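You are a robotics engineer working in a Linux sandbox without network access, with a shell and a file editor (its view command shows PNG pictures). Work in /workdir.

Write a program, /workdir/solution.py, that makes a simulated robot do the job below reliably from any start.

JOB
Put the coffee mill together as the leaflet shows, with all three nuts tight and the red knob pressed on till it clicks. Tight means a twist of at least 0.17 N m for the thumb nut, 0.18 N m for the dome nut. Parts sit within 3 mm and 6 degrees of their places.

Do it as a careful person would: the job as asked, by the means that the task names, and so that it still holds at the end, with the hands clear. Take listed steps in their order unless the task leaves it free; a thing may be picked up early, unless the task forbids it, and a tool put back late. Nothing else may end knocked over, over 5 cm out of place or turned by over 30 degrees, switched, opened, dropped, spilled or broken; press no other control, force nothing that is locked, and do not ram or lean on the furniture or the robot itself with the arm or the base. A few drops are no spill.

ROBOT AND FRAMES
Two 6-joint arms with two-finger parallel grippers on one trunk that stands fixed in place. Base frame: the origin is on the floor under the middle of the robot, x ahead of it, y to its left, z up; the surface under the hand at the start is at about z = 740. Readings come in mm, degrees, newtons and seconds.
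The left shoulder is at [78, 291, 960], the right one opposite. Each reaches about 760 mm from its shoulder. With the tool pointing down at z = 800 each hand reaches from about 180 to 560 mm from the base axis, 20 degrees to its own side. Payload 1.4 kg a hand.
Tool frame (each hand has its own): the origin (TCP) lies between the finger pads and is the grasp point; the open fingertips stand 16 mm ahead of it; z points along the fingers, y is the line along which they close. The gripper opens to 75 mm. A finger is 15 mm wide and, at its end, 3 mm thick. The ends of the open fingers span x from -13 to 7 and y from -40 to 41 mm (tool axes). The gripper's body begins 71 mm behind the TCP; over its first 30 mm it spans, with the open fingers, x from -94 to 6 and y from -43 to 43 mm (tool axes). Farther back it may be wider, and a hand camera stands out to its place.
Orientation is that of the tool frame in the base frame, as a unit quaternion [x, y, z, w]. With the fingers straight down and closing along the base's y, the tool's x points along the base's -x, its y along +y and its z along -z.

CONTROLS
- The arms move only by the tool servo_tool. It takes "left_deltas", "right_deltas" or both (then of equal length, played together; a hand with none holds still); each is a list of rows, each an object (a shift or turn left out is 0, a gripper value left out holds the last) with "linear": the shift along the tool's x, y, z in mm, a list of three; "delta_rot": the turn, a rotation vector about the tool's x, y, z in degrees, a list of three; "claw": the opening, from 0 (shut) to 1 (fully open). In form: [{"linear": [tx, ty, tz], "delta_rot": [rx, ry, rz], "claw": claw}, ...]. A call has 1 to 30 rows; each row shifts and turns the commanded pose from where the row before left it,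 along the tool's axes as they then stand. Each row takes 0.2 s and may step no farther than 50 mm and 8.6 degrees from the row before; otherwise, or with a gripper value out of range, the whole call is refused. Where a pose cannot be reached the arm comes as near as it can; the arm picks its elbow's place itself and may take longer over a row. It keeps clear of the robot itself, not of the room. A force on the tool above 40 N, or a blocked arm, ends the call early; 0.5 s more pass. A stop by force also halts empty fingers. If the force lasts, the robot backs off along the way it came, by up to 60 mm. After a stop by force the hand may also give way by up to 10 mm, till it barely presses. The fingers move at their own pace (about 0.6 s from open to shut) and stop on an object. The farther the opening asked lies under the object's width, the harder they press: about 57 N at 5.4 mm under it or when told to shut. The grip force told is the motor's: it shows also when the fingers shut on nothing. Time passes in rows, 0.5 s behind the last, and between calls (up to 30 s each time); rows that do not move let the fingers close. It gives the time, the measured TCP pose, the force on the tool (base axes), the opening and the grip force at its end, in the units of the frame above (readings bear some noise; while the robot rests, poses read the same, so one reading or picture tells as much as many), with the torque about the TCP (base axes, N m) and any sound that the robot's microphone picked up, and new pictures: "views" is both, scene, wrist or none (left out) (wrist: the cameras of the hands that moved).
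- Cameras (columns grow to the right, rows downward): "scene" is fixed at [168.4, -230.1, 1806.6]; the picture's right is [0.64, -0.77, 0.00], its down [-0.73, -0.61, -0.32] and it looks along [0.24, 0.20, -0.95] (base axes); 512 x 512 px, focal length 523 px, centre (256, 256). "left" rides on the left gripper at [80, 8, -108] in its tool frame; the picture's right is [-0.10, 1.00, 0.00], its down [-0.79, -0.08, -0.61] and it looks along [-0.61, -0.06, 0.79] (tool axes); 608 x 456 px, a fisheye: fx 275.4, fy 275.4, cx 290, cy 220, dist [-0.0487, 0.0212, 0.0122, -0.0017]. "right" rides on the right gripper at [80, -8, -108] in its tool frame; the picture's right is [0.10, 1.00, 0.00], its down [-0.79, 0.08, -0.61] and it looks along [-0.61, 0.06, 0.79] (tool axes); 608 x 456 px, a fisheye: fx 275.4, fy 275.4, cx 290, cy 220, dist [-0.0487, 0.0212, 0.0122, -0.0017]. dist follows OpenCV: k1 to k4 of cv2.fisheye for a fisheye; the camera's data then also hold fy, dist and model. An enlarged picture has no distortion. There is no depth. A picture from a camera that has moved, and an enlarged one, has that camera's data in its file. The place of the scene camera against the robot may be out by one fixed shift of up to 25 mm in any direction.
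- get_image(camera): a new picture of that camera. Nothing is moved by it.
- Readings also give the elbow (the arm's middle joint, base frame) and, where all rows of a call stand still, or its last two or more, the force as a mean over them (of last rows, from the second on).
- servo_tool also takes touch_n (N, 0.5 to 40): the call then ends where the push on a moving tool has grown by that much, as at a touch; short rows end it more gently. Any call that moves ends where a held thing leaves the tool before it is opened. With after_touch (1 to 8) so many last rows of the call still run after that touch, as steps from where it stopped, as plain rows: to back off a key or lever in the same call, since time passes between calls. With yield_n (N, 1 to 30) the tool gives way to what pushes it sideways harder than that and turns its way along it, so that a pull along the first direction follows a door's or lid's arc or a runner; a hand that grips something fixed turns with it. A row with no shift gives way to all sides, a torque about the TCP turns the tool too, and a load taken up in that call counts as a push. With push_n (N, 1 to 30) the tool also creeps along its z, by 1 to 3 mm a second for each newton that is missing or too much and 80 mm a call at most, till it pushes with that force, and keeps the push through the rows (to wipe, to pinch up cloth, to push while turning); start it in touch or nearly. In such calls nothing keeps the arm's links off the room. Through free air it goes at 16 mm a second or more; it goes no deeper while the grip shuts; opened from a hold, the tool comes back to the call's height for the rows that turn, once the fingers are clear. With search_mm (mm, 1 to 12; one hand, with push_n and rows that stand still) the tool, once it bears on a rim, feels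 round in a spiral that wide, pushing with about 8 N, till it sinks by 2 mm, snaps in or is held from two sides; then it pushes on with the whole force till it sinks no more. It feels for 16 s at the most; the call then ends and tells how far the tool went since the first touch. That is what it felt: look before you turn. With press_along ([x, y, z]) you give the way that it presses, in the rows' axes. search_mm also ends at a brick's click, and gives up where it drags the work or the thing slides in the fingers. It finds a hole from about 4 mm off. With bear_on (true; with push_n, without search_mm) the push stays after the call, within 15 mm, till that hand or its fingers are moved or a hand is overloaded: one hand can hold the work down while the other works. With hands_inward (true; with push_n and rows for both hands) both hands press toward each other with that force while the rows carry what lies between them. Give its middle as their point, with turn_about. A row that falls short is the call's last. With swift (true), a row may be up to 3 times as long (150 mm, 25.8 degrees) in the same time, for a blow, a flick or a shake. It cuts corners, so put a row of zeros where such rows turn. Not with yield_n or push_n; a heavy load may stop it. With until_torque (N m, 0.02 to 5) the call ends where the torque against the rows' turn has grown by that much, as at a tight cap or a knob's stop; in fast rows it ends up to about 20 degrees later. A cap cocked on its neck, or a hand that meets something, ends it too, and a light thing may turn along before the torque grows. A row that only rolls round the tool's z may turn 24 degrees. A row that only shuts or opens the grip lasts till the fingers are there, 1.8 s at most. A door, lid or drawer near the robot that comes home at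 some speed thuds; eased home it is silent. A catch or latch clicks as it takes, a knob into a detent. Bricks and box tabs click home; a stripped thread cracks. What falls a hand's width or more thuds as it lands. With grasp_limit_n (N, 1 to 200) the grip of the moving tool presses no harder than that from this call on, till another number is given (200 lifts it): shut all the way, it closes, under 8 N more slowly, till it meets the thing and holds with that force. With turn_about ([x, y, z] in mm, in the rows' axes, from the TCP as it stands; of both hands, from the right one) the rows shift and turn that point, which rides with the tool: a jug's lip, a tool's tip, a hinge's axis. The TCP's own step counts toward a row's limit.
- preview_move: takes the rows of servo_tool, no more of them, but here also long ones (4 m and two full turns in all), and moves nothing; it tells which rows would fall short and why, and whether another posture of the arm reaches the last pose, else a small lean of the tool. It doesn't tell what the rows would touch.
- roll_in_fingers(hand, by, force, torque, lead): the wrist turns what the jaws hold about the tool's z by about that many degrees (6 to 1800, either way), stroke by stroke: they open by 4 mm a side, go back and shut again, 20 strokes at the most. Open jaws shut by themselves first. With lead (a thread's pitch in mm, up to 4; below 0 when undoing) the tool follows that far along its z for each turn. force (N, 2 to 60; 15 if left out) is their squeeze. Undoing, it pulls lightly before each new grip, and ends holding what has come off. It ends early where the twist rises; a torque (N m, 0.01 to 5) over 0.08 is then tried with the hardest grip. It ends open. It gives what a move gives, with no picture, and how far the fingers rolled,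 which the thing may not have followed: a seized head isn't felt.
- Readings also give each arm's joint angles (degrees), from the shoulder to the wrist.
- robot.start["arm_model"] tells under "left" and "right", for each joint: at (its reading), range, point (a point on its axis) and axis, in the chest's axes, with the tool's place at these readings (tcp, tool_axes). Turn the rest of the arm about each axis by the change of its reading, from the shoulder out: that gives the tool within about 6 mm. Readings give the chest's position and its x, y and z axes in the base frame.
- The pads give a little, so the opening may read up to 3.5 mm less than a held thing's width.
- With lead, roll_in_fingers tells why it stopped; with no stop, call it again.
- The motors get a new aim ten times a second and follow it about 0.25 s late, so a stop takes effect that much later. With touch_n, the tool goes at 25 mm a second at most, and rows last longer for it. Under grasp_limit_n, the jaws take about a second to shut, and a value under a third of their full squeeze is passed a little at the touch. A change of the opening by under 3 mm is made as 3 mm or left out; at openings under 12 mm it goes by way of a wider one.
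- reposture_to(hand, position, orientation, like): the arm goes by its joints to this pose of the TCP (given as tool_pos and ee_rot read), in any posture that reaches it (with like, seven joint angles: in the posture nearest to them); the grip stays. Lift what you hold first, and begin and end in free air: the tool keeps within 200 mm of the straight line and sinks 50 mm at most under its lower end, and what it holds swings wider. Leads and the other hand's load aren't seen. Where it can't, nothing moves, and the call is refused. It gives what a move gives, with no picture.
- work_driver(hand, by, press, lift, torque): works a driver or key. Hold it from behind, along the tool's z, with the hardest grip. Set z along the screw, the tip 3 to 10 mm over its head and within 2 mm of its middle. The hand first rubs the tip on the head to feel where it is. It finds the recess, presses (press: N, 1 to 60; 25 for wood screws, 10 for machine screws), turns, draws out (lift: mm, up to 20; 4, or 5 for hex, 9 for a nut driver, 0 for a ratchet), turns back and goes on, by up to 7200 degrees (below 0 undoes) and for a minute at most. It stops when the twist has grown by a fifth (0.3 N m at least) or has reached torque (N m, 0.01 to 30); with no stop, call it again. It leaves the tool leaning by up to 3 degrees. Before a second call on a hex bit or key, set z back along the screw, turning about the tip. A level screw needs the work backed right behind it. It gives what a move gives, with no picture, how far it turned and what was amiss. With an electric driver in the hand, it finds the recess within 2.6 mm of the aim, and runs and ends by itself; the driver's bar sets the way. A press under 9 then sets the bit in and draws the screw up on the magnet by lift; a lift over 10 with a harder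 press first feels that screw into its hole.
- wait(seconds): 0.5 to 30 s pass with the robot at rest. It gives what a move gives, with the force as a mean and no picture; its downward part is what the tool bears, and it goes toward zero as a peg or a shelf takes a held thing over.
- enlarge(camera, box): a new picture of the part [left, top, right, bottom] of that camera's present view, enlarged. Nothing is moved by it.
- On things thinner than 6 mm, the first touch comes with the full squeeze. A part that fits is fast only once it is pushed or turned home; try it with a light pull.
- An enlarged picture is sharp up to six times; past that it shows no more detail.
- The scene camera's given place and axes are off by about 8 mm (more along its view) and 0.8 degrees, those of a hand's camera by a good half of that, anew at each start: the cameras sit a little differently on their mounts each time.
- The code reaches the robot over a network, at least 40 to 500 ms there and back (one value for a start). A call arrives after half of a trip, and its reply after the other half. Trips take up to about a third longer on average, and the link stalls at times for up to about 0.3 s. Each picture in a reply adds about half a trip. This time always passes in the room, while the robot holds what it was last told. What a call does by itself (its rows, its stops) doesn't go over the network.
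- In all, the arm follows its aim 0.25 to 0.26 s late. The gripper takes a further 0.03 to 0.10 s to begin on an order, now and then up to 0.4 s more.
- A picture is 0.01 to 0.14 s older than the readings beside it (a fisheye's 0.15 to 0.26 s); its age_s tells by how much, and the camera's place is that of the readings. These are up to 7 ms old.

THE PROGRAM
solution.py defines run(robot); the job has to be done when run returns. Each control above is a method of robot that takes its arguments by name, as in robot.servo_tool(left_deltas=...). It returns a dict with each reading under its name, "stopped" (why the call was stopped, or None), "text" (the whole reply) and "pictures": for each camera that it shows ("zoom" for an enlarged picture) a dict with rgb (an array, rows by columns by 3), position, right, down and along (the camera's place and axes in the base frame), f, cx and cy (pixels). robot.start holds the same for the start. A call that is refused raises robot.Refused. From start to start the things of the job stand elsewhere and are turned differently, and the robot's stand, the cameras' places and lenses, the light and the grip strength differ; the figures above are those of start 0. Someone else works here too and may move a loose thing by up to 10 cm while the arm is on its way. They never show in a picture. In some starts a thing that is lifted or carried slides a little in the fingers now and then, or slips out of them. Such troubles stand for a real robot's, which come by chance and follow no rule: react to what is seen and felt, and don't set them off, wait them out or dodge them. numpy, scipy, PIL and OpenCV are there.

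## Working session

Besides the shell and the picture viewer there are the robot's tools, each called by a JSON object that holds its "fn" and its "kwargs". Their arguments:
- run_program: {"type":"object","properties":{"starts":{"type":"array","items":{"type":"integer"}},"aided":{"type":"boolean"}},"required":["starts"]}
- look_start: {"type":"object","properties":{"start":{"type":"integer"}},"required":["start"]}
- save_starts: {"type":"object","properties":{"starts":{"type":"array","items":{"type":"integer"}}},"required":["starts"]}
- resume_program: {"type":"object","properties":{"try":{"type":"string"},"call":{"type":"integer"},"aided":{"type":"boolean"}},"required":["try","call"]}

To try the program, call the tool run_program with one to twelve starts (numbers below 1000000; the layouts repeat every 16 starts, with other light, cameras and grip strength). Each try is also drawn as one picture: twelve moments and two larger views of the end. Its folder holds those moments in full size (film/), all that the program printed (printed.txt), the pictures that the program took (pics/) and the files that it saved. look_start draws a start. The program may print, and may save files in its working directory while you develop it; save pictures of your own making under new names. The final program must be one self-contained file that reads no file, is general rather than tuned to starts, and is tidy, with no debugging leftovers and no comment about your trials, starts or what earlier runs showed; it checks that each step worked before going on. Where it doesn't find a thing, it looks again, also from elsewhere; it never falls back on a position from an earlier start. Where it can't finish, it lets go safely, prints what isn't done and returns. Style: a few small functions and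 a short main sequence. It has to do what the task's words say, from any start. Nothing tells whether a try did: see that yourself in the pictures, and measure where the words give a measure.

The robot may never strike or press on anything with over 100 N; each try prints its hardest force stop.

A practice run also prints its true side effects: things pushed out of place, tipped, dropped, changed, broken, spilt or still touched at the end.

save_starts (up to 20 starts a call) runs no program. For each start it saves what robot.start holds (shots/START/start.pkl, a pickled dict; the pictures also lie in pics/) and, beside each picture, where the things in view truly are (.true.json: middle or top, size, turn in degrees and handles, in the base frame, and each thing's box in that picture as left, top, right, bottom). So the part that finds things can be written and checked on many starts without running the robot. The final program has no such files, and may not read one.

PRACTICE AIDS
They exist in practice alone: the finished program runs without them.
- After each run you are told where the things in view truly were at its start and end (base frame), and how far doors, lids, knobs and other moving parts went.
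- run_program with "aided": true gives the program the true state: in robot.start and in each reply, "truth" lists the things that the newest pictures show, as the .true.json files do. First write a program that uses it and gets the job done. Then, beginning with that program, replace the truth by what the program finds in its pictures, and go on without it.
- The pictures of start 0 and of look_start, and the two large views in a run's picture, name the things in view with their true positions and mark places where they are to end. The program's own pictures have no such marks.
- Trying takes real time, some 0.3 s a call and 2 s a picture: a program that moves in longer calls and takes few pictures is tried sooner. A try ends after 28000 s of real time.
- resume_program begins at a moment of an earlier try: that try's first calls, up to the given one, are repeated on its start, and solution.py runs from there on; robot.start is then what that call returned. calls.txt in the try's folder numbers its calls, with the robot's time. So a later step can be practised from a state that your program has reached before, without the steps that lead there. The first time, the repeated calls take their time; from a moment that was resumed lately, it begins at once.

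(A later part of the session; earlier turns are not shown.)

```bash
cd /workdir; cat src/k_screwing.py src/l_case.py src/m_crank.py
```

```text
# ---------------------------------------------------------------- screwing

STUDS = ((48, 48), (-48, -48))
PITCHES, LEAD_INS = {"thumb nut": 0.8, "dome nut": 1.0}, {"thumb nut": 2.5, "dome nut": 1.2}
TIGHT = 0.28  # the twist to be read, with the wrist's own friction in it


def stroke(side, case, stud):
    """By how many degrees an upright hand can turn a thumb nut, between the hopper and its wrist's limit."""
    out = apply(case, (*stud, 0))[:2] - shoulder(side)[:2]
    aside = abs(wrap(heading(case[:2, :2] @ stud) - heading(out)))
    return min(120, 173 - aside) * (230 < norm(out) < 440)


def threaded(nut):
    """Tells whether a nut was last seen on its thread."""
    return nut.mounted() and nut.seat.miss()[2] < nut.seat.entries[0] - LEAD_INS[nut.kind]


class Screwing:
    """Turns a nut with an upright hand, stroke by stroke."""

    def __init__(self, bench, nut, arm, place):
        """Brings the nut over its thread, or the fingers round it if it is on that."""
        def usable(grip):
            return grip.arm is arm and slant(grip.pose) < 4

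        self.bench, self.nut, self.arm, self.width, self.fitting = bench, nut, arm, GRIPS[nut.kind][0][2], None
        if threaded(nut):
            nut.put(nut.seat.pose(nut.seat.miss()[2]), bench.case)
            pairs = rated(bench, nut, nut.pose, filter(usable, grips(bench, nut, nut.pose)))
            if not pairs:
                raise Failed(f"no grip serves for the {nut.kind}")
            approach(bench, nut, pairs[0][1])
            self.grip = pairs[0][1].pose
        else:
            self.fitting = Fitting(bench, nut, ROUND, place, usable)
            self.grip = inv(nut.local)
        self.seat, self.height, self.angle, self.ends = nut.seat, max(0, nut.seat.miss()[2]), 0, []

    def hand(self, angle, height):
        return self.seat.pose(height, yaw=angle) @ self.grip

    def free_angles(self, way):
        """The angles with room for the hand, as far as it can turn one way."""
        skin = gripper(self.width + 10).skin
        for angle in range(0, 50 * way, way):
            hand = self.hand(angle, 0)
            spare = min(leeway(self.arm.solve(hand)), self.bench.room(apply(hand, skin[skin[:, 2] < 5]), [self.nut]))
            if spare < 1.5:
                break
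            if spare > 6:
                yield angle

    def turn_to(self, angle, height, pace=15, **options):
        angles = np.linspace(self.angle, angle, int(abs(angle - self.angle) / pace) + 2)[1:]
        self.angle = angle
        self.arm.follow([self.arm.solve(self.hand(a, height)) for a in angles], swift=pace > 8, **options)

    def turn_back(self):
        self.turn_to(self.ends[0], self.height, 20, width=self.width + 10)

    def see_nut(self):
        """Measures how high the nut stands over its seat."""
        view = self.arm.look(self.nut.middle(), 85)
        self.seat.find(view)
        others = self.bench.solids([self.nut])
        pose, found, _ = max((fit([view], self.nut.shape, self.seat.pose(height), within((0.5, 0.5, 3), 0.3), 1, others)
                              for height in np.arange(0, self.height + 3, 1.5)), key=lambda result: result[1])
        log("nut", self.nut, view, pose, found, others, untwist(inv(self.seat.pose()) @ pose))
        if found < 0.45:
            raise Lost(self.nut, "is not on its thread")
        self.nut.put(pose, self.bench.case)
        self.height = max(0, self.seat.miss()[2])

    def start(self):
        """Presses the nut on and turns it till the thread has it."""
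        entry, lead_in = self.seat.entries[0], LEAD_INS[self.nut.kind]
        for _ in range(3):
            self.turn_to(self.ends[0], entry + 4)
            self.seat.local, self.ends, self.angle = self.seat.local @ turn(z=self.angle), self.ends - self.angle, 0
            self.fitting.aim(entry + 3, 0.6)
            self.grip = inv(self.nut.local)
            self.fitting.lower(entry - lead_in - 3.5, entry - lead_in)
            before = self.seat.miss()[2]
            self.turn_to(self.ends[1], entry - lead_in - 5, 7)
            self.height = self.seat.miss()[2]
            log("started", self.seat.miss())
            if self.height < max(entry - lead_in, min(entry - lead_in + 1.2, before - 0.5)):
                return self.nut.put(self.seat.pose(self.height), self.bench.case)
            self.arm.move(self.hand(self.angle, entry + 4))
        raise Failed(f"the {self.nut.kind} does not take")

    def run_down(self):
        """Turns the nut with a light grip till it is down."""
        per_stroke = PITCHES[self.nut.kind] * (self.ends[0] - self.ends[1]) / 360
        for _ in range(int(3 / per_stroke) + 3):
            self.turn_back()
            self.arm.resync()
            self.see_nut()
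            if self.height < 0.5:
                return
            for count in range(int(np.clip(self.height / per_stroke, 1, 4))):
                if count:
                    self.turn_back()
                self.turn_to(self.ends[1], self.height, width=self.width - 2.5)
                self.height = max(0, self.height - per_stroke)
                log("stroke", self.arm.reply[self.arm.side + "_ft_torque"][2], self.arm.width, self.arm.way(self.hand(self.angle, self.height), (0, 0, 0), 1))

    def tighten(self):
        """Turns the nut slowly with a firm grip till it resists enough."""
        for _ in range(10):
            self.arm.settle(self.hand(self.angle, self.height), 1)
            self.arm.jaws(0)
            while self.angle > self.ends[1] + 10:
                self.turn_to(max(self.angle - 25, self.ends[1]), self.height, 5)
                log("firm", self.arm.reply[self.arm.side + "_ft_torque"][2])
                if self.arm.reply[self.arm.side + "_ft_torque"][2] > TIGHT:
                    return
            self.turn_back()
        raise Failed(f"the {self.nut.kind} does not get tight")

    def finish(self):
        """Screws the nut down tight and leaves it."""
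        self.seat.find(self.arm.look(self.nut.middle(), 85))
        angles = [*self.free_angles(5), *self.free_angles(-5)] or [0]
        self.ends = np.array([max(angles), min(angles)])
        log("ends", self.ends)
        if self.ends[0] - self.ends[1] < 20:
            raise Failed(f"there is no room to turn the {self.nut.kind}")
        if self.fitting:
            self.start()
        self.run_down()
        self.tighten()
        self.arm.relax()
        self.arm.jaws(self.width + 10)
        self.see_nut()
        self.arm.move(above(self.arm.pose, 30))
        if self.height > 2.5:
            raise Failed(f"the {self.nut.kind} is not down")


def screw_thumb_nut(bench, nut):
    taken = [other.local[:2, 3] for other in bench.named("thumb nut") if other.fitted]
    stud = min((stud for stud in STUDS if all(norm(place - stud) > 9 for place in taken)),
               key=lambda stud: norm(apply(bench.case.pose, (*stud, 0)) - nut.middle()))
    arm = max(bench.arms, key=lambda arm: stroke(arm.side, bench.case.pose, stud))
    Screwing(bench, nut, arm, stud).finish()
# ---------------------------------------------------------------- the case and its drawer

DRAWER_HOME = shift(0, -62, 12)
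SUPERSTRUCTURE = Shape().turned((36, TOP), (36, 200)).block((-62, 62), (-62, 62), (TOP, 120)).block((-48, 48), (-90, 0), (12, 57))


def awkwardness(case):
    """How hard it is for upright hands to turn the three nuts when the case stands so; at 9 they can't."""
    reach = min(norm(case[:2, 3] - shoulder(side)[:2]) for side in SIDES)
    strokes = [max(stroke(side, case, stud) for side in SIDES) for stud in STUDS]
    if not 260 < reach < 375 or min(strokes) < 50:
        return 9
    return sum(100 / stroke for stroke in strokes) - 1.6 + max(0, reach - 355) / 40 + abs(case[1, 3]) / 400


def pushes(bench):
    """The ways of setting the shut fingers against the drawer's pull."""
    for yaw, tilt, lean_out in product(range(0, 360, 30), (0, 16, 32, 48), (12, 24)):
        hand = about((0, 0, 21), (lean_out, 0, 0)) @ pinching((0, 0, 21), yaw, tilt)
        skin = apply(hand, gripper(0).skin)
        for arm in bench.arms:
            yield Grip(arm, shift(y=-26.7 - skin[skin[:, 2] < 33, 1].max()) @ hand, -SPARE)


def drawer_fits(bench, case):
    """Tells whether the hands can slide the drawer in when the case stands so."""
    trial, drawer = Bench(bench.arms, case), Thing("drawer", case @ DRAWER_HOME)
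    trial.things += [thing for thing in bench.things if thing.kind not in SHAPES]
    out = case[:3, :3] @ (0, -1, 0)
    return (min(thing.gap(drawer.skin() + 125 * out) for thing in trial.things[1:]) > 12
            and any(grip.ease(trial, frame(out * DRAWER_LEFT_OUT) @ drawer.pose, 80 * out + (0, 0, 30), ()) > 0.6
                    for grip in grips(trial, drawer, drawer.pose, (0, 16, 32)) if grip.pose[1, 3] < 10)
            and any(push.ease(trial, drawer.pose, 65 * out + (0, 0, 20), ()) > 0.5 for push in pushes(trial)))


def can_take(bench, part):
    return any(grip.ease(bench, part.pose, hover(part), [part]) > 0.35 for grip in grips(bench, part, part.pose))


def hemmed_in(bench, case):
    """The parts that can be taken now, but not when the mill is built up there."""
    trial = Bench(bench.arms, case)
    trial.things += [Thing("mill", case, SUPERSTRUCTURE)] + [thing for thing in bench.things[2:] if thing.carrier is None]
    return [part for part in bench.loose() if not can_take(trial, part) and can_take(bench, part)]


def zone(start, goal, lane):
    """The corners of the ground that the case needs on its way, and the drawer before it."""
    corners = [apply(between(start, goal, share), list(product((-70, 70), (-70, 70), [0]))) for share in np.linspace(0, 1, 13)]
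    return corners + [apply(goal, list(product((-44, 44), (-200, -70), [0])))] * lane


def stand_for(bench, lane):
    """The best pose for the case, with a lane for the drawer or handy for the nuts, and what is in the way."""
    now, options = on_mat(*bench.case.pose[:2, 3], heading(bench.case.pose[:3, 0])), []
    for dx, dy, by in product(range(-300, 141, 20), range(-160, 161, 20), range(-180, 180, 12)):
        case = shift(dx, dy) @ now @ turn(z=by)
        effort = (np.hypot(dx, dy) / 250 + abs(by) / 150 + (by / 130) ** 2 + 1) * any((dx, dy, by))
        later = min(awkwardness(case), 1.8 + norm(case[:2, 3] - (300, 0)) / 250 if lane else 9)
        if bench.trunk.pose[0, 3] + 265 < case[0, 3] < 600 and later < 9:
            options.append((effort + later, case, any((dx, dy, by))))
    things = [thing for thing in bench.things if thing.carrier is None and thing not in (bench.case, bench.trunk)]
    costs = [{"spindle": 2.5, "drawer": 1.5}.get(thing.kind, 1) if thing.kind in KIT and can_take(bench, thing) else 99
             for thing in things]
    marks = np.array([footprint([thing.skin()], 16) for thing in things] + [~bench.inside(-5)])
    marks[:, footprint([bench.case.skin()], 3)] = False
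    lane_marks = marks & np.array([thing.kind != "drawer" for thing in things] + [True])[:, None, None]
    best = (50, None, [])
    for effort, case, moves in sorted(options, key=lambda option: option[0]):
        if effort < best[0]:
            blocking = marks[:, footprint(zone(now, case, False))].any(1) | lane_marks[:, footprint(zone(case, case, lane))].any(1)
            cost = effort + np.dot(costs + [99], blocking)
            if cost < best[0] and (not lane or drawer_fits(bench, case)):
                best = (cost, case if moves else None, [thing for thing, blocks in zip(things, blocking) if blocks])
    if best[0] == 50:
        raise Failed("there is no good place for the case")
    return best[1:]


def skim(bench, goal):
    """Carries the case toward a pose, just over the mat, as far as one grip serves."""
    case = bench.case
    pairs = rated(bench, case, case.pose, grips(bench, case, case.pose, TILTS[:6]))
    for share in (1, 0.7, 0.5, 0.3):
        stop = between(level(case.pose), goal, share)
        halfway = between(level(case.pose), goal, share / 2)
        plan = choose(bench, case, [pair for pair in pairs if pair[1].ease(bench, halfway, hover(case), [case]) > 0], [stop], hover(case))
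        if plan:
            break
    else:
        raise Failed("no grip serves for the case")
    grip, arm = plan[0], plan[0].arm
    log("skim", arm.side, share, slant(grip.pose), grip.pose[:3, 3], stop[:2, 3], heading(stop[:3, 0]))
    take(bench, case, grip)
    start = level(case.pose)
    steps = int(norm(untwist(inv(start) @ stop) / (10, 10, 10, 4, 4, 4))) + 1
    arm.move(above(start @ inv(case.local), 14))
    arm.follow([arm.solve(above(between(start, stop, k / steps) @ inv(case.local), 14)) for k in range(1, steps + 1)])
    log("skimmed", untwist(inv(stop) @ case.pose))
    arm.move(above(stop @ inv(case.local), 2))
    arm.load = NO_LOAD
    arm.move(stop @ inv(case.local))
    log("lowered", untwist(inv(stop) @ case.pose))
    let_go(arm, case, hover(case))
    see_mill(bench, arm.look(case.middle(), 140))


def find_case(bench):
    """Looks for the case where it was, and then all round there."""
    case = bench.case
    view, now = bench.watch(case.middle(), 170, [case, *bench.carried(case)]), on_mat(*case.pose[:2, 3], heading(case.pose[:3, 0]))
    case.put(now)
    pose, found, _ = see_case(view, now, bench.solids([case]))
    if found < 0.6:
        view = view.arm.look()
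        guesses = [shift(x, y) @ now @ turn(z=yaw) for x, y, yaw in product((-70, 0, 70), (-70, 0, 70), range(-40, 41, 8))]
        case.put(seek(view, CASE, guesses, 45, within(15, 3), tries=8, slack=3)[0])
        view = bench.watch(case.middle(), 170, [case, *bench.carried(case)])
        pose, found, _ = see_case(view, case.pose, bench.solids([case]))
    log("case", case, view, pose, found, [])
    case.put(now if found < 0.5 else pose)
    if found < 0.5:
        raise Failed("the case was not found")


def stand_case(bench, lane):
    """Clears the ground that is needed and moves the case, till it stands well."""
    for _ in range(5):
        goal, blocking = stand_for(bench, lane)
        stand = bench.case.pose if goal is None else goal
        blocking += [part for part in hemmed_in(bench, stand) if part not in blocking]
        log("stand", stand[:2, 3], heading(stand[:3, 0]), goal is None, [thing.kind for thing in blocking])
        later = stand if awkwardness(stand) < 1.8 else on_mat(300, 0, heading(stand[:3, 0]))
        bench.reserved = footprint(zone(level(bench.case.pose), stand, lane) + zone(stand, later, False), 20)
        for part in sorted(blocking, key=lambda part: -norm(part.middle() - bench.case.middle())):
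            carry(bench, part, shifting(bench, part, part.middle()))
        if goal is None:
            return
        skim(bench, goal)
    raise Failed("the case does not come to stand well")


def push_home(bench, drawer):
    """Pushes the drawer in by its pull, with the shut fingers."""
    home = bench.case.pose @ DRAWER_HOME
    out = 9 - (inv(home) @ drawer.pose)[1, 3]
    push = max(pushes(bench), key=lambda push: push.ease(bench, home, -out * home[:3, 1], [drawer])
               * (1.2 if norm(push.arm.pose[:3, 3] - home[:3, 3]) < 200 else 1))
    arm = push.arm

    def hand(out, up=0):
        return bench.case.pose @ DRAWER_HOME @ shift(0, -out, up) @ push.pose

    log("push", arm.side, slant(push.pose), heading(push.pose[:3, 1]) - 90)
    arm.jaws(0)
    bench.travel(arm, hand(out, 25))
    see_mill(bench, arm.look(bench.case.middle(), 140))
    arm.move(hand(out), 1.5)
    arm.follow(arm.straight(hand(-8), step=6))
    log("pushed", untwist(inv(hand(0)) @ arm.pose), arm.reply[arm.side + "_contact_force"])
    arm.move(hand(12))
    drawer.put(bench.case.pose @ DRAWER_HOME, bench.case)
    bench.travel(arm, raised(arm, arm.joints, 100))


def shut_drawer(bench, drawer):
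    """Looks at the drawer in the case, and pushes it till it is home."""
    drawer.seat.local = DRAWER_HOME
    for _ in range(5):
        drawer.seat.watch(70)
        if drawer.seat.miss()[2] < 1.8:
            return
        push_home(bench, drawer)
    raise Failed("the drawer does not go home")


def insert_drawer(bench, drawer):
    if drawer.carrier is None or drawer.seat.miss()[2] > 90:
        stand_case(bench, True)
        bench.reserved[:] = False
        fitting = Fitting(bench, drawer, [0], (0, -62))
        fitting.enter(fitting.seat.entries[0], 16)
        fitting.look()
        fitting.slide(DRAWER_LEFT_OUT)
        let_go(fitting.arm, drawer, (0, 0, 30), bench.case)
    shut_drawer(bench, drawer)
# ---------------------------------------------------------------- the crank, its nut and its knob

SWEEP = Shape().turned((32, 190), (112, 258), (130, 298), (130, 420), outline=False)


def see_square(bench, spindle):
    """Finds how the spindle's square end is turned."""
    view = bench.watch(apply(spindle.pose, (0, 0, 80)), 45, bench.carried(bench.case))
    see_mill(bench, view)
    see_spindle(bench, view)
    others = bench.solids([spindle]) + spindle.solids()
    pose, found, _ = max((fit([view], SQUARE, spindle.pose @ turn(z=yaw), within(0.3, (0.1, 0.1, 1)), 0.3, others)
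                          for yaw in range(0, 90, 3)), key=lambda result: result[1])
    log("square", Thing("square", spindle.pose, SQUARE), view, pose, found, others)
    spindle.put(spindle.pose @ turn(z=heading((inv(spindle.pose) @ pose)[:3, 0])), bench.case)


def mount_crank(bench, crank):
    """Sets the crank on the spindle's tip, and tries it a little turned either way till it takes the square."""
    if seated(crank):
        return
    if crank.carrier is None:
        see_square(bench, bench.named("spindle")[0])
    fitting = Fitting(bench, crank, range(0, 360, 90), usable=lambda grip: grip.width > 20 and slant(grip.pose) < 35)
    fitting.enter(fitting.seat.entries[0])
    first = fitting.seat.local
    for yaw in (0, 5, -5, 10, -10, 15, -15, 22, -22):
        fitting.arm.move(fitting.hand(13))
        fitting.seat.local = first @ turn(z=yaw)
        fitting.arm.move(fitting.hand(13), 1.5)
        if fitting.lower(-2, 2.5, (0.8,)):
            break
    else:
        raise Failed("the crank does not take the square")
    fitting.leave()
    if not seated(crank):
        raise Failed("the crank is not on its seat")


def crank_at(bench, angle):
    """The crank's pose when it points so far from the case's x."""
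    crank = bench.named("crank")[0]
    return bench.case.pose @ turn(z=angle - heading(crank.local[:3, 0])) @ crank.local


def watch_crank(bench):
    """Looks where the crank points, from the case's x."""
    crank = bench.named("crank")[0]
    view = bench.watch(apply(crank.pose, (20, 0, -20)), 120, bench.carried(bench.case))
    see_mill(bench, view)
    see_crank(bench, view)
    return heading(crank.local[:3, 0])


def forks(bench, arms, yaws, tilts):
    """The ways of putting two fingers round the crank's end, or round the knob on it."""
    height, width = (27, 28) if bench.carried(bench.named("crank")[0]) else (1, 20)
    return [Grip(arm, pinching((82, 0, height + tilt / 30), yaw, tilt) @ shift(z=tilt / 20), width)
            for arm, yaw, tilt in product(arms, yaws, tilts)]


def fork(bench, grip):
    """Puts two fingers round the crank's end, with a little play."""
    arm, crank = grip.arm, bench.named("crank")[0]
    arm.jaws(grip.opening + 8)
    bench.travel(arm, above(crank.pose @ grip.pose, 40))
    arm.resync()
    view = arm.look(apply(crank.pose, (40, 0, -20)), 120)
    see_mill(bench, view)
    see_crank(bench, view)
    arm.move(above(crank.pose @ grip.pose, 40), 3)
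    arm.move(crank.pose @ grip.pose, 1.5)
    arm.jaws(grip.width + 2)


def unfork(arm):
    arm.busy = False
    arm.jaws(arm.width + SPARE + 6)
    arm.move(above(arm.pose, 40))


def turn_crank(bench, wanted, tolerance):
    """Leads the crank round till it points the wanted way."""
    crank = bench.named("crank")[0]
    turning = [crank, *bench.carried(crank)]
    for _ in range(6):
        angle = watch_crank(bench)
        by = wrap(wanted - angle)
        log("crank", angle, by)
        if abs(by) < tolerance:
            return
        options = [(share * min(grip.ease(bench, crank_at(bench, angle + by * part), hover(crank), turning)
                                for part in (0, share / 2, share)) ** 0.3, share, grip)
                   for share in (1, 0.6, 0.3) for grip in forks(bench, bench.arms, (0, 30, -30, 180, 150, 210), (0, 20, 40))]
        worth, share, grip = max(options, key=lambda option: option[0])
        if worth == 0:
            raise Failed("no hand gets to the crank")
        fork(bench, grip)
        angles = np.linspace(angle, angle + by * share, int(abs(by * share) / 5) + 2)[1:]
        grip.arm.follow([grip.arm.solve(crank_at(bench, angle) @ grip.pose) for angle in angles])
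        grip.arm.settle(crank_at(bench, angles[-1]) @ grip.pose, 0.8)
        crank.put(crank_at(bench, angles[-1]), bench.case)
        unfork(grip.arm)
    raise Failed("the crank does not point the right way")


def steadying(bench, arm):
    """Where the crank should point for this hand to hold it, clear of the one that turns the nut, and the grip."""
    crank, now, options = bench.named("crank")[0], watch_crank(bench), []
    sweep = Thing("sweep", bench.case.pose, SWEEP)
    for by, grip in product(range(-180, 180, 12), forks(bench, [arm], (180, 160, 200, 140, 220), (60, 70, 80))):
        pose = crank_at(bench, now + by)
        ease = grip.ease(bench, pose, hover(crank), [crank]) / (1 - slant(grip.pose) / 100)
        if ease > 0:
            room = min(sweep.gap(apply(above(pose @ grip.pose, up), gripper(grip.opening).skin)) for up in (0, 20))
            options.append((ease + min(room, 10) / 30 - abs(by) / 1000 - 0.2 * (by != 0), now + by, grip))
    if not options:
        raise Failed("no hand gets to the crank")
    log("steadying", max(options, key=lambda option: option[0])[:2], now)
    return max(options, key=lambda option: option[0])[1:]


def screw_dome_nut(bench, nut):
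    """One hand holds the crank while the other turns the nut."""
    arm = min(bench.arms, key=lambda arm: norm(bench.case.pose[:2, 3] - shoulder(arm.side)[:2]))
    angle, grip = steadying(bench, bench.other(arm))
    if abs(wrap(angle - heading(bench.named("crank")[0].local[:3, 0]))) > 5:
        turn_crank(bench, angle, 5)
    screwing = Screwing(bench, nut, arm, (0, 0))
    arm.busy = True
    fork(bench, grip)
    arm.busy, grip.arm.busy = False, True
    screwing.finish()
    bench.park(arm)
    unfork(grip.arm)


def press_knob(bench, knob):
    """Presses on the knob with the fingertips, harder and harder, till it clicks."""
    tips = [Grip(arm, pinching((0, 0, 35.5), yaw, tilt), 7 - SPARE) for arm, yaw, tilt in product(bench.arms, ROUND, (0, 10, 20))]
    pairs = rated(bench, knob, knob.pose, tips)
    if not pairs:
        raise Failed("no hand gets to the knob")
    arm, on_top = pairs[0][1].arm, pairs[0][1].pose
    approach(bench, knob, pairs[0][1])
    try:
        for force in range(6, 43, 4):
            if not arm.clicks:
                arm.load = ((0, 0, 16), -force)
                arm.move(knob.seat.pose() @ on_top)
                log("press", force, untwist(inv(knob.seat.pose()) @ arm.pose @ inv(on_top)), arm.reply[arm.side + "_contact_force"], arm.clicks)
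    finally:
        arm.load = NO_LOAD
    arm.move(above(arm.pose, 30))


def mount_knob(bench, knob):
    if not knob.mounted():
        turn_crank(bench, 0, 3)
        fitting = Fitting(bench, knob, ROUND, (82, 0), lambda grip: slant(grip.pose) < 30)
        for arm in bench.arms:
            arm.clicks = 0
        fitting.enter(fitting.seat.entries[0])
        fitting.slide(3)
        fitting.leave()
    if not any(arm.clicks for arm in bench.arms):
        press_knob(bench, knob)
    knob.seat.watch(8)
    if not (any(arm.clicks for arm in bench.arms) and seated(knob)):
        raise Failed("the knob did not click home")
```

```bash
cd /workdir/dev; cat l.sh v.sh j.py; cat rep.py zo.py; cd ../runs; grep -n "== done\|== checkpoint 0" 034_start*/log.txt | cut -c1-100
```

```text
#!/bin/bash
# l.sh RUN from to: compact log
awk -v a=$2 -v b=$3 '{ if (match($0,/^\[[0-9]+\]/)) n=substr($0,2,RLENGTH-2)+0; if (n>=a && n<=b) print }' /workdir/runs/$1/log.txt | grep -v -E "route|^  File|^    |Traceback|^$" | sed -E 's/\[ +/[/g; s/ +/ /g; s/ \]/]/g; s/\. / /g; s/\.\]/]/g; s/found //; s/moved /d/' | cut -c1-${W:-150}
#!/bin/bash
# v.sh COLS SCALE [run dir] [names...]: montage of logged overlays
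d=${3:-$(ls -d /workdir/runs/* | tail -1)}; [ -d "$d" ] || d=$(ls -d /workdir/runs/$3* | tail -1)
c=$1; s=$2; shift; shift; shift
if [ $# -gt 0 ]; then f=""; for n in "$@"; do f="$f $(ls $d/v/$n.jpg)"; done; else f=$(ls $d/v/*.jpg); fi
python /workdir/dev/m.py $c $s $f
import sys,glob; import numpy as np
np.set_printoptions(precision=2,suppress=True,linewidth=220,floatmode='fixed',sign=' ')
d=np.loadtxt(sorted(glob.glob('/workdir/runs/'+sys.argv[1]+'*/joints.txt'))[-1],ndmin=2)
for r in d:
    if int(sys.argv[2])<=r[0]<=int(sys.argv[3]): print(int(r[0]),'%.0f'%r[1],'LR'[int(r[2]<0)],r[3:9],'lead',r[9:15]-r[3:9],'F',np.round(r[15:18],1),'M',r[18:21],r[21])
"""rebuilds the views of a run from its pictures"""
from dev import *
import glob,json
def picture(f):
    d=json.load(open(f[:-4]+'.json')); d['rgb']=cv2.imread(f)[:,:,::-1].copy(); return d
def views(run,arms,upto=10**9,since=0):
    run='/workdir/runs/'+run
    calls=[int(l.split()[0]) for l in open(run+'/calls.txt') if l.split()[-1] in('get_image','enlarge')]
    pics=sorted([f for f in glob.glob(run+'/pics/*.png') if not os.path.basename(f).startswith('000')],key=lambda f:int(os.path.basename(f).split('_')[0]))
    J=np.loadtxt(run+'/joints.txt',ndmin=2); calls=calls[len(calls)-len(pics):] if len(calls)>len(pics) else calls
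    out={}; k=0
    for n,f in zip(calls,pics):
        if n>upto: break
        while k<len(J) and J[k,0]<n:
            a=arms[int(J[k,2]<0)]; a.track(J[k,3:9]); a.width=J[k,21]; k+=1
        if n<since: continue
        p=picture(f); a=min(arms,key=lambda a:norm(apply(forward(a.side,a.joints),a.mount[:3,3])-p['position']))
        v=View(p,a.camera(),hand_shape(round(a.width)).placed(a.pose)); v.arm,v.joints,v.flank=a,a.joints,a.flank; out[n]=v
    return out
def show(ims,cols=4,scale=.6):
    import m; m.montage([np.ascontiguousarray(i[::-1,::-1]) for i in ims],'/workdir/dev/m.png',cols,scale)
from rep import *
import mill
mill.log=lambda *a:None
n,b=load('/workdir/runs/030_start1/9.pkl')
V=views('032_start1',b.arms,since=363)
def zoom(v,c,mm,items,S=500):
    u=v.project(c); r=mm*v.detail(c); k=S/2/r
    im=(255*(v.rgb[:,:,::-1]/255.)**.7).astype(np.uint8)
    M=np.array([[k,0,S/2-u[0]*k],[0,k,S/2-u[1]*k]])
    im=cv2.warpAffine(im,M,(S,S),flags=cv2.INTER_CUBIC)
    for shape,T,others,col in items:
        P,px,nn=v.edges(shape,T,others)
        for p in px: cv2.circle(im,tuple(((M@np.r_[p,1])*16).astype(int)),20,col,-1,cv2.LINE_AA,4)
    return im
if __name__=='__main__':
    ims=[]; cr=b.named('crank')[0]; sp=b.named('spindle')[0]; co=b.named('collar')[0]
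    for k in (366,371,383):
        v=V[k]; see_mill(b,v); see_base(b,v,cr); print(untwist(cr.local),untwist(sp.local),untwist(co.local))
        it=[(cr.shape,cr.pose,b.solids([cr]),(0,255,0)),(sp.shape,sp.pose,b.solids([sp]),(0,0,255)),(co.shape,co.pose,b.solids([co]),(255,0,0))]
        ims.append(zoom(v,apply(b.case.pose,(0,0,180)),22,it)); ims.append(zoom(v,apply(cr.pose,(82,0,12)),22,it))
    show(ims[::2]+ims[1::2],3,1)
034_start16/log.txt:74:== checkpoint 0 88
034_start18/log.txt:73:== checkpoint 0 88
034_start18/log.txt:153:== done drawer clock None
034_start18/log.txt:186:== done spindle clock None
034_start18/log.txt:242:== done ring burr clock None
034_start18/log.txt:268:== done hopper clock None
034_start18/log.txt:612:== done thumb nut clock 2186.8
034_start19/log.txt:69:== checkpoint 0 81
034_start21/log.txt:72:== checkpoint 0 85
034_start21/log.txt:152:== done drawer clock None
034_start21/log.txt:183:== done spindle clock None
034_start21/log.txt:205:== done ring burr clock None
034_start21/log.txt:257:== done hopper clock None
034_start21/log.txt:529:== done thumb nut clock 1726.0
034_start25/log.txt:67:== checkpoint 0 79
034_start25/log.txt:171:== done drawer clock None
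034_start25/log.txt:217:== done spindle clock None
034_start25/log.txt:240:== done ring burr clock None
034_start25/log.txt:266:== done hopper clock None
034_start26/log.txt:65:== checkpoint 0 78
034_start26/log.txt:130:== done drawer clock None
034_start26/log.txt:185:== done spindle clock None
034_start26/log.txt:223:== done ring burr clock None
034_start26/log.txt:250:== done hopper clock None
034_start26/log.txt:307:== done thumb nut clock 1016.8
034_start26/log.txt:387:== done thumb nut clock 1331.1
034_start26/log.txt:497:== done bush clock None
034_start26/log.txt:523:== done lid clock None
034_start26/log.txt:551:== done collar clock None
034_start26/log.txt:583:== done crank clock None
034_start26/log.txt:690:== done dome nut clock 2195.8
034_start28/log.txt:70:== checkpoint 0 84
034_start28/log.txt:155:== done drawer clock None
034_start28/log.txt:179:== done spindle clock None
034_start28/log.txt:205:== done ring burr clock None
034_start28/log.txt:239:== done hopper clock None
034_start28/log.txt:310:== done thumb nut clock 1141.6
034_start28/log.txt:506:== done thumb nut clock 2017.0
034_start28/log.txt:539:== done bush clock None
034_start28/log.txt:566:== done lid clock None
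034_start28/log.txt:593:== done collar clock None
034_start28/log.txt:623:== done crank clock None
034_start28/log.txt:764:== done dome nut clock 2834.5
034_start30/log.txt:74:== checkpoint 0 88
034_start30/log.txt:124:== done drawer clock None
```

```bash
cd /workdir/runs; grep -v "route" 034_start16/log.txt | awk -F'[][]' '$2>=60 && $2<=215' | cut -c1-190
```

```text
[61] inspected knob #4 found 0.74 moved [ 0. -0.  0.  0. -0.  0.] at [ 372.6 -217.9  749. ] lean 77.8 [ 373.61 -235.06  740.  ]
[61] found knob 0.74 [ 372.76 -235.46  752.82] 77.79
[63] inspected spindle #5 found 0.92 moved [ 0. -0.  0. -0. -0.  0.] at [ 576.5 -260.6  740.2] lean 0.3 [ 585. -265.  740.]
[63] found spindle 0.92 [ 576.73 -260.71  796.24] 0.29
[65] inspected thumb nut #6 found 0.74 moved [ 0. -0. -0.  0. -0.  0.] at [ 302.8 -166.   741.1] lean 0.1 [ 305. -165.  740.]
[67] inspected thumb nut #7 found 0.78 moved [-0.  0. -0. -0.  0.  0.] at [ 302.1 -165.1  740.8] lean 0.0 [ 303.02 -165.97  740.  ]
[67] found thumb nut 0.78 [ 302.31 -165.12  747.27] 0.03
[69] inspected crank #8 found 0.89 moved [-0. -0.  0.  0.  0.  0.] at [325.8 -41.6 739.7] lean 0.2 [322.5 -42.5 740. ]
[69] found crank 0.89 [302.5  -74.71 751.97] 0.24
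[71] inspected thumb nut #9 found 0.73 moved [-0. -0. -0.  0.  0.  0.] at [374.7 -33.8 740.9] lean 0.0 [377.5 -32.5 740. ]
[73] inspected thumb nut #10 found 0.77 moved [ 0.  0.  0. -0. -0. -0.] at [374.6 -33.3 741.1] lean 0.1 [374.88 -33.85 740.  ]
[73] found thumb nut 0.77 [374.81 -33.28 747.57] 0.07
[75] inspected dome nut #11 found 0.73 moved [-0. -0. -0.  0.  0. -0.] at [ 451.4 -180.1  739.6] lean 0.0 [ 452.5 -180.   740. ]
[77] inspected dome nut #12 found 0.72 moved [ 0. -0. -0.  0. -0. -0.] at [ 451.4 -181.7  740.1] lean 0.2 [ 451.57 -180.09  740.  ]
[77] found dome nut 0.72 [ 451.59 -181.72  748.93] 0.16
[80] inspected drawer #13 found 0.95 moved [ 0. -0.  0. -0.  0. -0.] at [265.  193.7 741. ] lean 0.2 [292.5 192.5 740. ]
[80] found drawer 0.95 [304.94 190.53 763.39] 0.22
[82] inspected lid #14 found 0.89 moved [ 0. -0. -0. -0.  0.  0.] at [584.8 278.9 739.9] lean 0.3 [585.  282.5 740. ]
[82] found lid 0.89 [584.86 278.91 746.79] 0.25
[84] inspected hopper #15 found 0.94 moved [-0.  0.  0.  0. -0.  0.] at [444.2 190.8 740.5] lean 0.3 [465. 195. 740.]
[84] found hopper 0.94 [444.17 190.64 761.  ] 0.33
[86] inspected ring burr #16 found 0.89 moved [-0. -0. -0.  0.  0. -0.] at [543.  175.9 740.3] lean 0.2 [532.5 170.  740. ]
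[86] found ring burr 0.89 [543.04 175.96 751.08] 0.15
[88] inspected bush #17 found 0.99 moved [ 0.  0. -0.  0. -0.  0.] at [342.1  88.  740.2] lean 0.2 [342.5  87.5 740. ]
[88] found bush 0.99 [342.1   87.99 753.7 ] 0.24
[88] stand [486.07  13.45] -86.08 True ['crank', 'thumb nut']
[88] carry crank right 0.0 0.24 [ 407.84 -146.11  740.  ] 0.0
[93] locate crank #18 found 0.81 moved [-0.1  0.4  1.  -0.1 -0.3  0. ] at [326.2 -41.8 740.6] lean 0.3
[96] locate crank #19 found 0.89 moved [-0.6 -0.2  0.3 -0.1 -0.2  0.2] at [326.2 -41.2 740.8] lean 0.4
[99] shut crank 20.6 [-0.53 -0.39 -0.61  0.3  -0.48  0.16]
[101] refit crank #20 found 0.88 moved [ 0.1  0.1 -0.1 -0.4 -0.1 -0.1] at [325.3 -41.9 756.6] lean 0.9
[103] refit crank #21 found 0.86 moved [ 0.  -0.1 -0.1 -0.1  0.  -0. ] at [ 405.3 -147.   764. ] lean 0.1
[110] locate crank #22 found 0.87 moved [-0.6 -1.1  0.3 -0.1  0.1 -0.7] at [ 408.5 -145.5  740.3] lean 0.1
[110] carry thumb nut left 0.0 0.07 [377.66 284.87 740.  ] 0.0
[116] locate thumb nut #23 found 0.02 moved [  4.7 -13.1  -0.    0.    0.    0. ] at [379.3 -46.4 741.1] lean 0.1
[116] !! the thumb nut is not where it was <assemble insert_drawer stand_case carry pick_up take approach locate>
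[123] case case #24 found 0.92 moved [ 0.3  0.4  0.   0.   0.2 -0.2] at [486.5  13.4 740. ] lean 0.2
[142] inspected thumb nut #25 found 0.78 moved [-0.  0.  0. -0.  0. -0.] at [403.1 -89.  741. ] lean 0.1 [405. -90. 740.]
[142] found thumb nut 0.78 [403.3  -89.05 747.54] 0.08
[142] stand [486.5   13.41] -86.27 True []
[142] fetch drawer left 0.0
[147] locate drawer #26 found 0.89 moved [ 0.5  0.6 -0.2  0.2 -0.  -0. ] at [265.7 193.2 740.7] lean 0.0
[150] locate drawer #27 found 0.91 moved [-0.3  0.1 -0.   0.   0.   0.1] at [265.8 193.5 740.7] lean 0.0
[152] shut drawer 7.4 [-0.25  0.08 -0.33  0.06 -0.67  0.  ]
[154] refit drawer #28 found 0.94 moved [-0.3  0.3  0.2  0.2  0.2 -0.1] at [266.2 193.9 761.9] lean 0.6
[156] refit mill #29 found 0.89 moved [-1.7  1.9  1.9  0.3 -0.1  0.3] at [488.6  15.2 741.9] lean 0.4
[156] refit drawer #30 found 0.96 moved [-0.   0.2  0.1  0.1  0.1  0. ] at [298.7   3.6 753.9] lean 0.4
[156] miss [ -1.88  -0.68 128.13  -0.28  -0.36  -0.27]
[167] refit mill #31 found 0.86 moved [ 2.  -1.5 -0.9 -0.1  0.  -0.2] at [487.1  13.2 741. ] lean 0.3
[167] refit drawer #32 found 0.95 moved [-0.1  0.   0.  -0.1  0.  -0.1] at [317.8   4.1 755.3] lean 0.3
[167] miss [ -2.28   1.19 107.54   0.05  -0.32   0.32]
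[176] refit mill #33 found 0.87 moved [-0.5 -0.3  0.1 -0.1  0.   0.1] at [486.7  13.7 741.1] lean 0.3
[176] refit drawer #34 found 0.96 moved [-0.   0.   0.   0.3  0.   0.2] at [316.8   3.7 755. ] lean 0.4
[176] miss [ -1.57   0.55 108.15  -0.01  -0.73   0.53]
[185] refit mill #35 found 0.87 moved [ 0.5 -0.1 -0.2 -0.  -0.1 -0.1] at [486.5  13.1 740.9] lean 0.2
[185] refit drawer #36 found 0.96 moved [-0.   0.   0.   0.1  0.   0. ] at [316.4   3.6 754.8] lean 0.4
[185] miss [ -1.92   0.44 108.36  -0.02  -0.82   0.51]
[186] lower 89.6 [-0.11  0.27 91.57 -0.06  0.06  0.14]
[187] refit mill #37 found 0.86 moved [ 0.4 -0.9 -0.4 -0.   0.2 -0.1] at [485.7  12.8 740.5] lean 0.3
[187] refit drawer #38 found 0.96 moved [-0.  -0.   0.1  0.2  0.   0.1] at [333.4   2.9 754.6] lean 0.2
[187] miss [-0.16  0.5  90.62  0.15  0.19  0.27]
[188] lower 76.62 [-0.11 -0.22 78.26 -0.09 -0.12 -0.06]
[189] lower 64.26 [-0.21  0.93 66.4  -0.08 -0.12 -0.04]
[190] lower 52.4 [ 0.47  0.76 54.93  0.01  0.04  0.06]
[191] lower 44 [ 0.25  0.67 47.4  -0.05 -0.12 -0.01]
[196] refit mill #39 found 0.88 moved [ 0.9 -0.5 -0.8 -0.1 -0.1 -0.2] at [485.1  11.8 739.7] lean 0.2
[196] mounted drawer #40 found 0.52 moved [-0.4 -2.4 -3.6 -1.6 -0.8 -0.4] at [372.9   4.9 751.7] lean 1.8 [ -0.18 -50.41   0.04  -1.68  -0.81  -0.57]
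[196] !! the drawer is not on the mill <assemble insert_drawer shut_drawer watch see>
[203] case case #41 found 0.89 moved [-1.7  1.5  0.   0.1  0.3  0.2] at [486.6  13.9 740. ] lean 0.3
[205] refit mill #42 found 0.87 moved [-0.4  0.4  0.4  0.3 -0.1  0.1] at [487.2  14.3 740.4] lean 0.4
[205] mounted drawer #43 found 0.43 moved [-0.5 -1.2 -4.2 -2.3 -0.5 -0.2] at [375.9   6.7 751.7] lean 2.0 [ -0.15 -49.49  -0.06  -2.36  -0.5   -0.32]
```

```bash
cd /workdir/dev; cat m.py; ./v.sh 2 1 034_start16 038 040 043; cp m.png m1.png; W=170 ./l.sh 034_start19 82 345 | cut -c1-170 | grep -v "inspected\|^\[[0-9]*\] refit mill"
```

```text
import sys, cv2, numpy as np
def montage(files,out,cols=3,scale=1.0):
    ims=[cv2.imread(f) if isinstance(f,str) else f for f in files]
    h=max(i.shape[0] for i in ims); w=max(i.shape[1] for i in ims)
    rows=(len(ims)+cols-1)//cols
    can=np.zeros((rows*h,cols*w,3),np.uint8)
    for k,i in enumerate(ims):
        i=i.copy()
        if isinstance(files[k],str): cv2.putText(i,files[k].split('/')[-1][:-4],(5,20),0,0.7,(0,255,255),2)
        can[(k//cols)*h:(k//cols)*h+i.shape[0],(k%cols)*w:(k%cols)*w+i.shape[1]]=i
    if scale!=1: can=cv2.resize(can,None,fx=scale,fy=scale,interpolation=cv2.INTER_AREA)
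    cv2.imwrite(out,can)
if __name__=='__main__':
    montage(sys.argv[3:],'/workdir/dev/m.png',int(sys.argv[1]),float(sys.argv[2]))
[85] locate dome nut #17 0.92 d[1.8 -0.7 -0 0 -0 0.1] at [330.2 -62.2 740.4] lean 0.1
[88] locate dome nut #18 0.94 d[-0.8 2 -0.1 0 0 -0] at [329.4 -60.2 740.3] lean 0.1
[96] shut dome nut 24.8 [-0.54 -0.35 -1.24 -0.04 -0.2 0.01]
[98] refit dome nut #19 0.93 d[0.2 -0.5 -0.2 -0.2 -0.1 0] at [328.3 -61.7 757.9] lean 0.7
[101] refit dome nut #20 0.94 d[0.2 0.2 -0.4 -0.3 0.1 -0] at [340.3 -390.7 760.1] lean 1.4
[108] locate dome nut #21 0.87 d[-0 -0.9 0.4 0.1 0 -0] at [344.4 -391.8 740.4] lean 0.1
[108] skim right 1 0.0 [-0 44.3 108] [383.52 -122.6] -147.8
[126] shut case 47.2 [2.78 0.31 -1.62 -0.48 0.95 -0.02]
[128] skimmed [-5.36 1.01 9.71 -0.13 0.48 -0.72]
[130] lowered [2.18 1.57 3.48 -0.05 -0.39 -0.02]
[134] stand [381.48 -127.72] -147.5 True []
[134] fetch drawer left 0.0
[139] locate drawer #25 0.91 d[-1 0.5 0.5 0.3 0.6 0] at [288.5 35.7 739.8] lean 0.3
[142] locate drawer #26 0.96 d[1.3 -1 -0.4 0.1 -0.1 0.1] at [288 34.1 739.3] lean 0.2
[147] shut drawer 7.3 [-0.24 0.1 0.37 0.24 -0.01 -0.7]
[149] refit drawer #27 0.94 d[-0.6 0.4 -0.3 0.2 0.1 0.3] at [286.8 36.2 759.2] lean 0.4
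[152] slipped drawer #29 0.94 d[-1.3 0.1 -4.1 0 4.3 0.1] at [280.4 34.2 747.8] lean 3.5
[152] refit drawer #30 0.94 d[-1.3 0.1 -4.1 0 4.3 0.1] at [280.4 34.2 747.8] lean 3.5
[152] miss [0.78 -4.85 131.53 -0.82 -0.04 -3.48]
[161] refit drawer #32 0.94 d[0.2 0.1 -0.4 0.2 0 0.1] at [293.1 15.4 751.7] lean 0.8
[161] miss [-1.37 -0.49 107.93 0.62 0.11 0.12]
[166] refit drawer #34 0.95 d[0 -0 -0 0.1 -0 0.1] at [291.3 14.9 751.7] lean 0.8
[166] miss [0.87 -0.61 108.66 0.53 0.35 0.65]
[167] lower 89.6 [0.29 -0.07 91.85 -0.09 0.14 0.17]
[168] refit drawer #36 0.94 d[-0.3 0.2 0.4 0.2 0.1 0.1] at [301.1 1 752.5] lean 0.2
[168] miss [-0.33 -0.14 91.69 -0.03 0.28 -0.05]
[169] lower 77.69 [-0.97 0.68 79.56 -0.03 0.26 -0.02]
[170] lower 65.56 [-0.87 0.56 67.59 -0.16 0.15 -0.01]
[171] lower 53.59 [-0.9 0.81 54.96 -0.18 0.04 -0.01]
[172] lower 44 [-0.51 0.82 45.64 0.01 0.02 -0.02]
[177] mounted drawer #38 0.55 d[0.4 -1.7 -3.8 -1.7 -0.7 -0.4] at [323.4 -36.2 751.3] lean 1.9 [-0.1 -48.04 -0.01 -1.71 -0.64 -0.36]
mishap: the drawer is not on the mill
[177] !! the drawer is not on the mill <assemble insert_drawer shut_drawer watch see>
[185] case case #39 0.91 d[-0.3 1.8 -0.5 -0.5 -0.1 -0] at [382.8 -130.5 739.5] lean 0.5
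[187] mounted drawer #41 0.51 d[0.8 -4.5 -0.7 3.1 0.5 0.2] at [323.5 -35.1 751.9] lean 3.0 [0.28 -48.83 -0.22 3.13 0.54 0.26]
[207] bush 0.93 [564.06 -432.98 754.74] 0.18
mishap: the left arm was held up: stopped in row 24 (left hand): the arm was blocked; the commanded pose is now the measured one
[293] !! the left arm was held up: stopped in row 24 (left hand): the arm was blocked; the commanded pose is now the measured one <survey survey search inspect watch trav
[300] case case #53 0.93 d[1.5 2.4 -0.2 0.1 -0.4 -0.3] at [382.7 -131.7 739.8] lean 0.4
[322] drawer 0.81 [303.68 -69.27 805.41] 90.0
[322] stand [382.68 -131.7] -148.0 True []
[322] carry drawer right 36.0 54.0 [278.55 82.13 740] 0.0
[326] locate drawer #55 0.68 d[-16.3 0.3 6.3 -0 -0.1 -0] at [326.1 -74.4 765.8] lean 90.0
[331] locate drawer #56 0.77 d[-12.5 -1.7 2.4 0.2 0.5 0.1] at [335.6 -65.8 764.2] lean 90.2
[335] shut drawer 0.0 [-0.16 0.2 0.54 0.27 0.69 0.14]
mishap: the drawer has left the fingers
[337] !! the drawer has left the fingers <assemble insert_drawer __init__ fetch carry pick_up see_held>
[345] case case #57 0.91 d[-1.7 -4.3 0.1 -0.9 0 0.4] at [381.4 -126.4 740.1] lean 0.9
```

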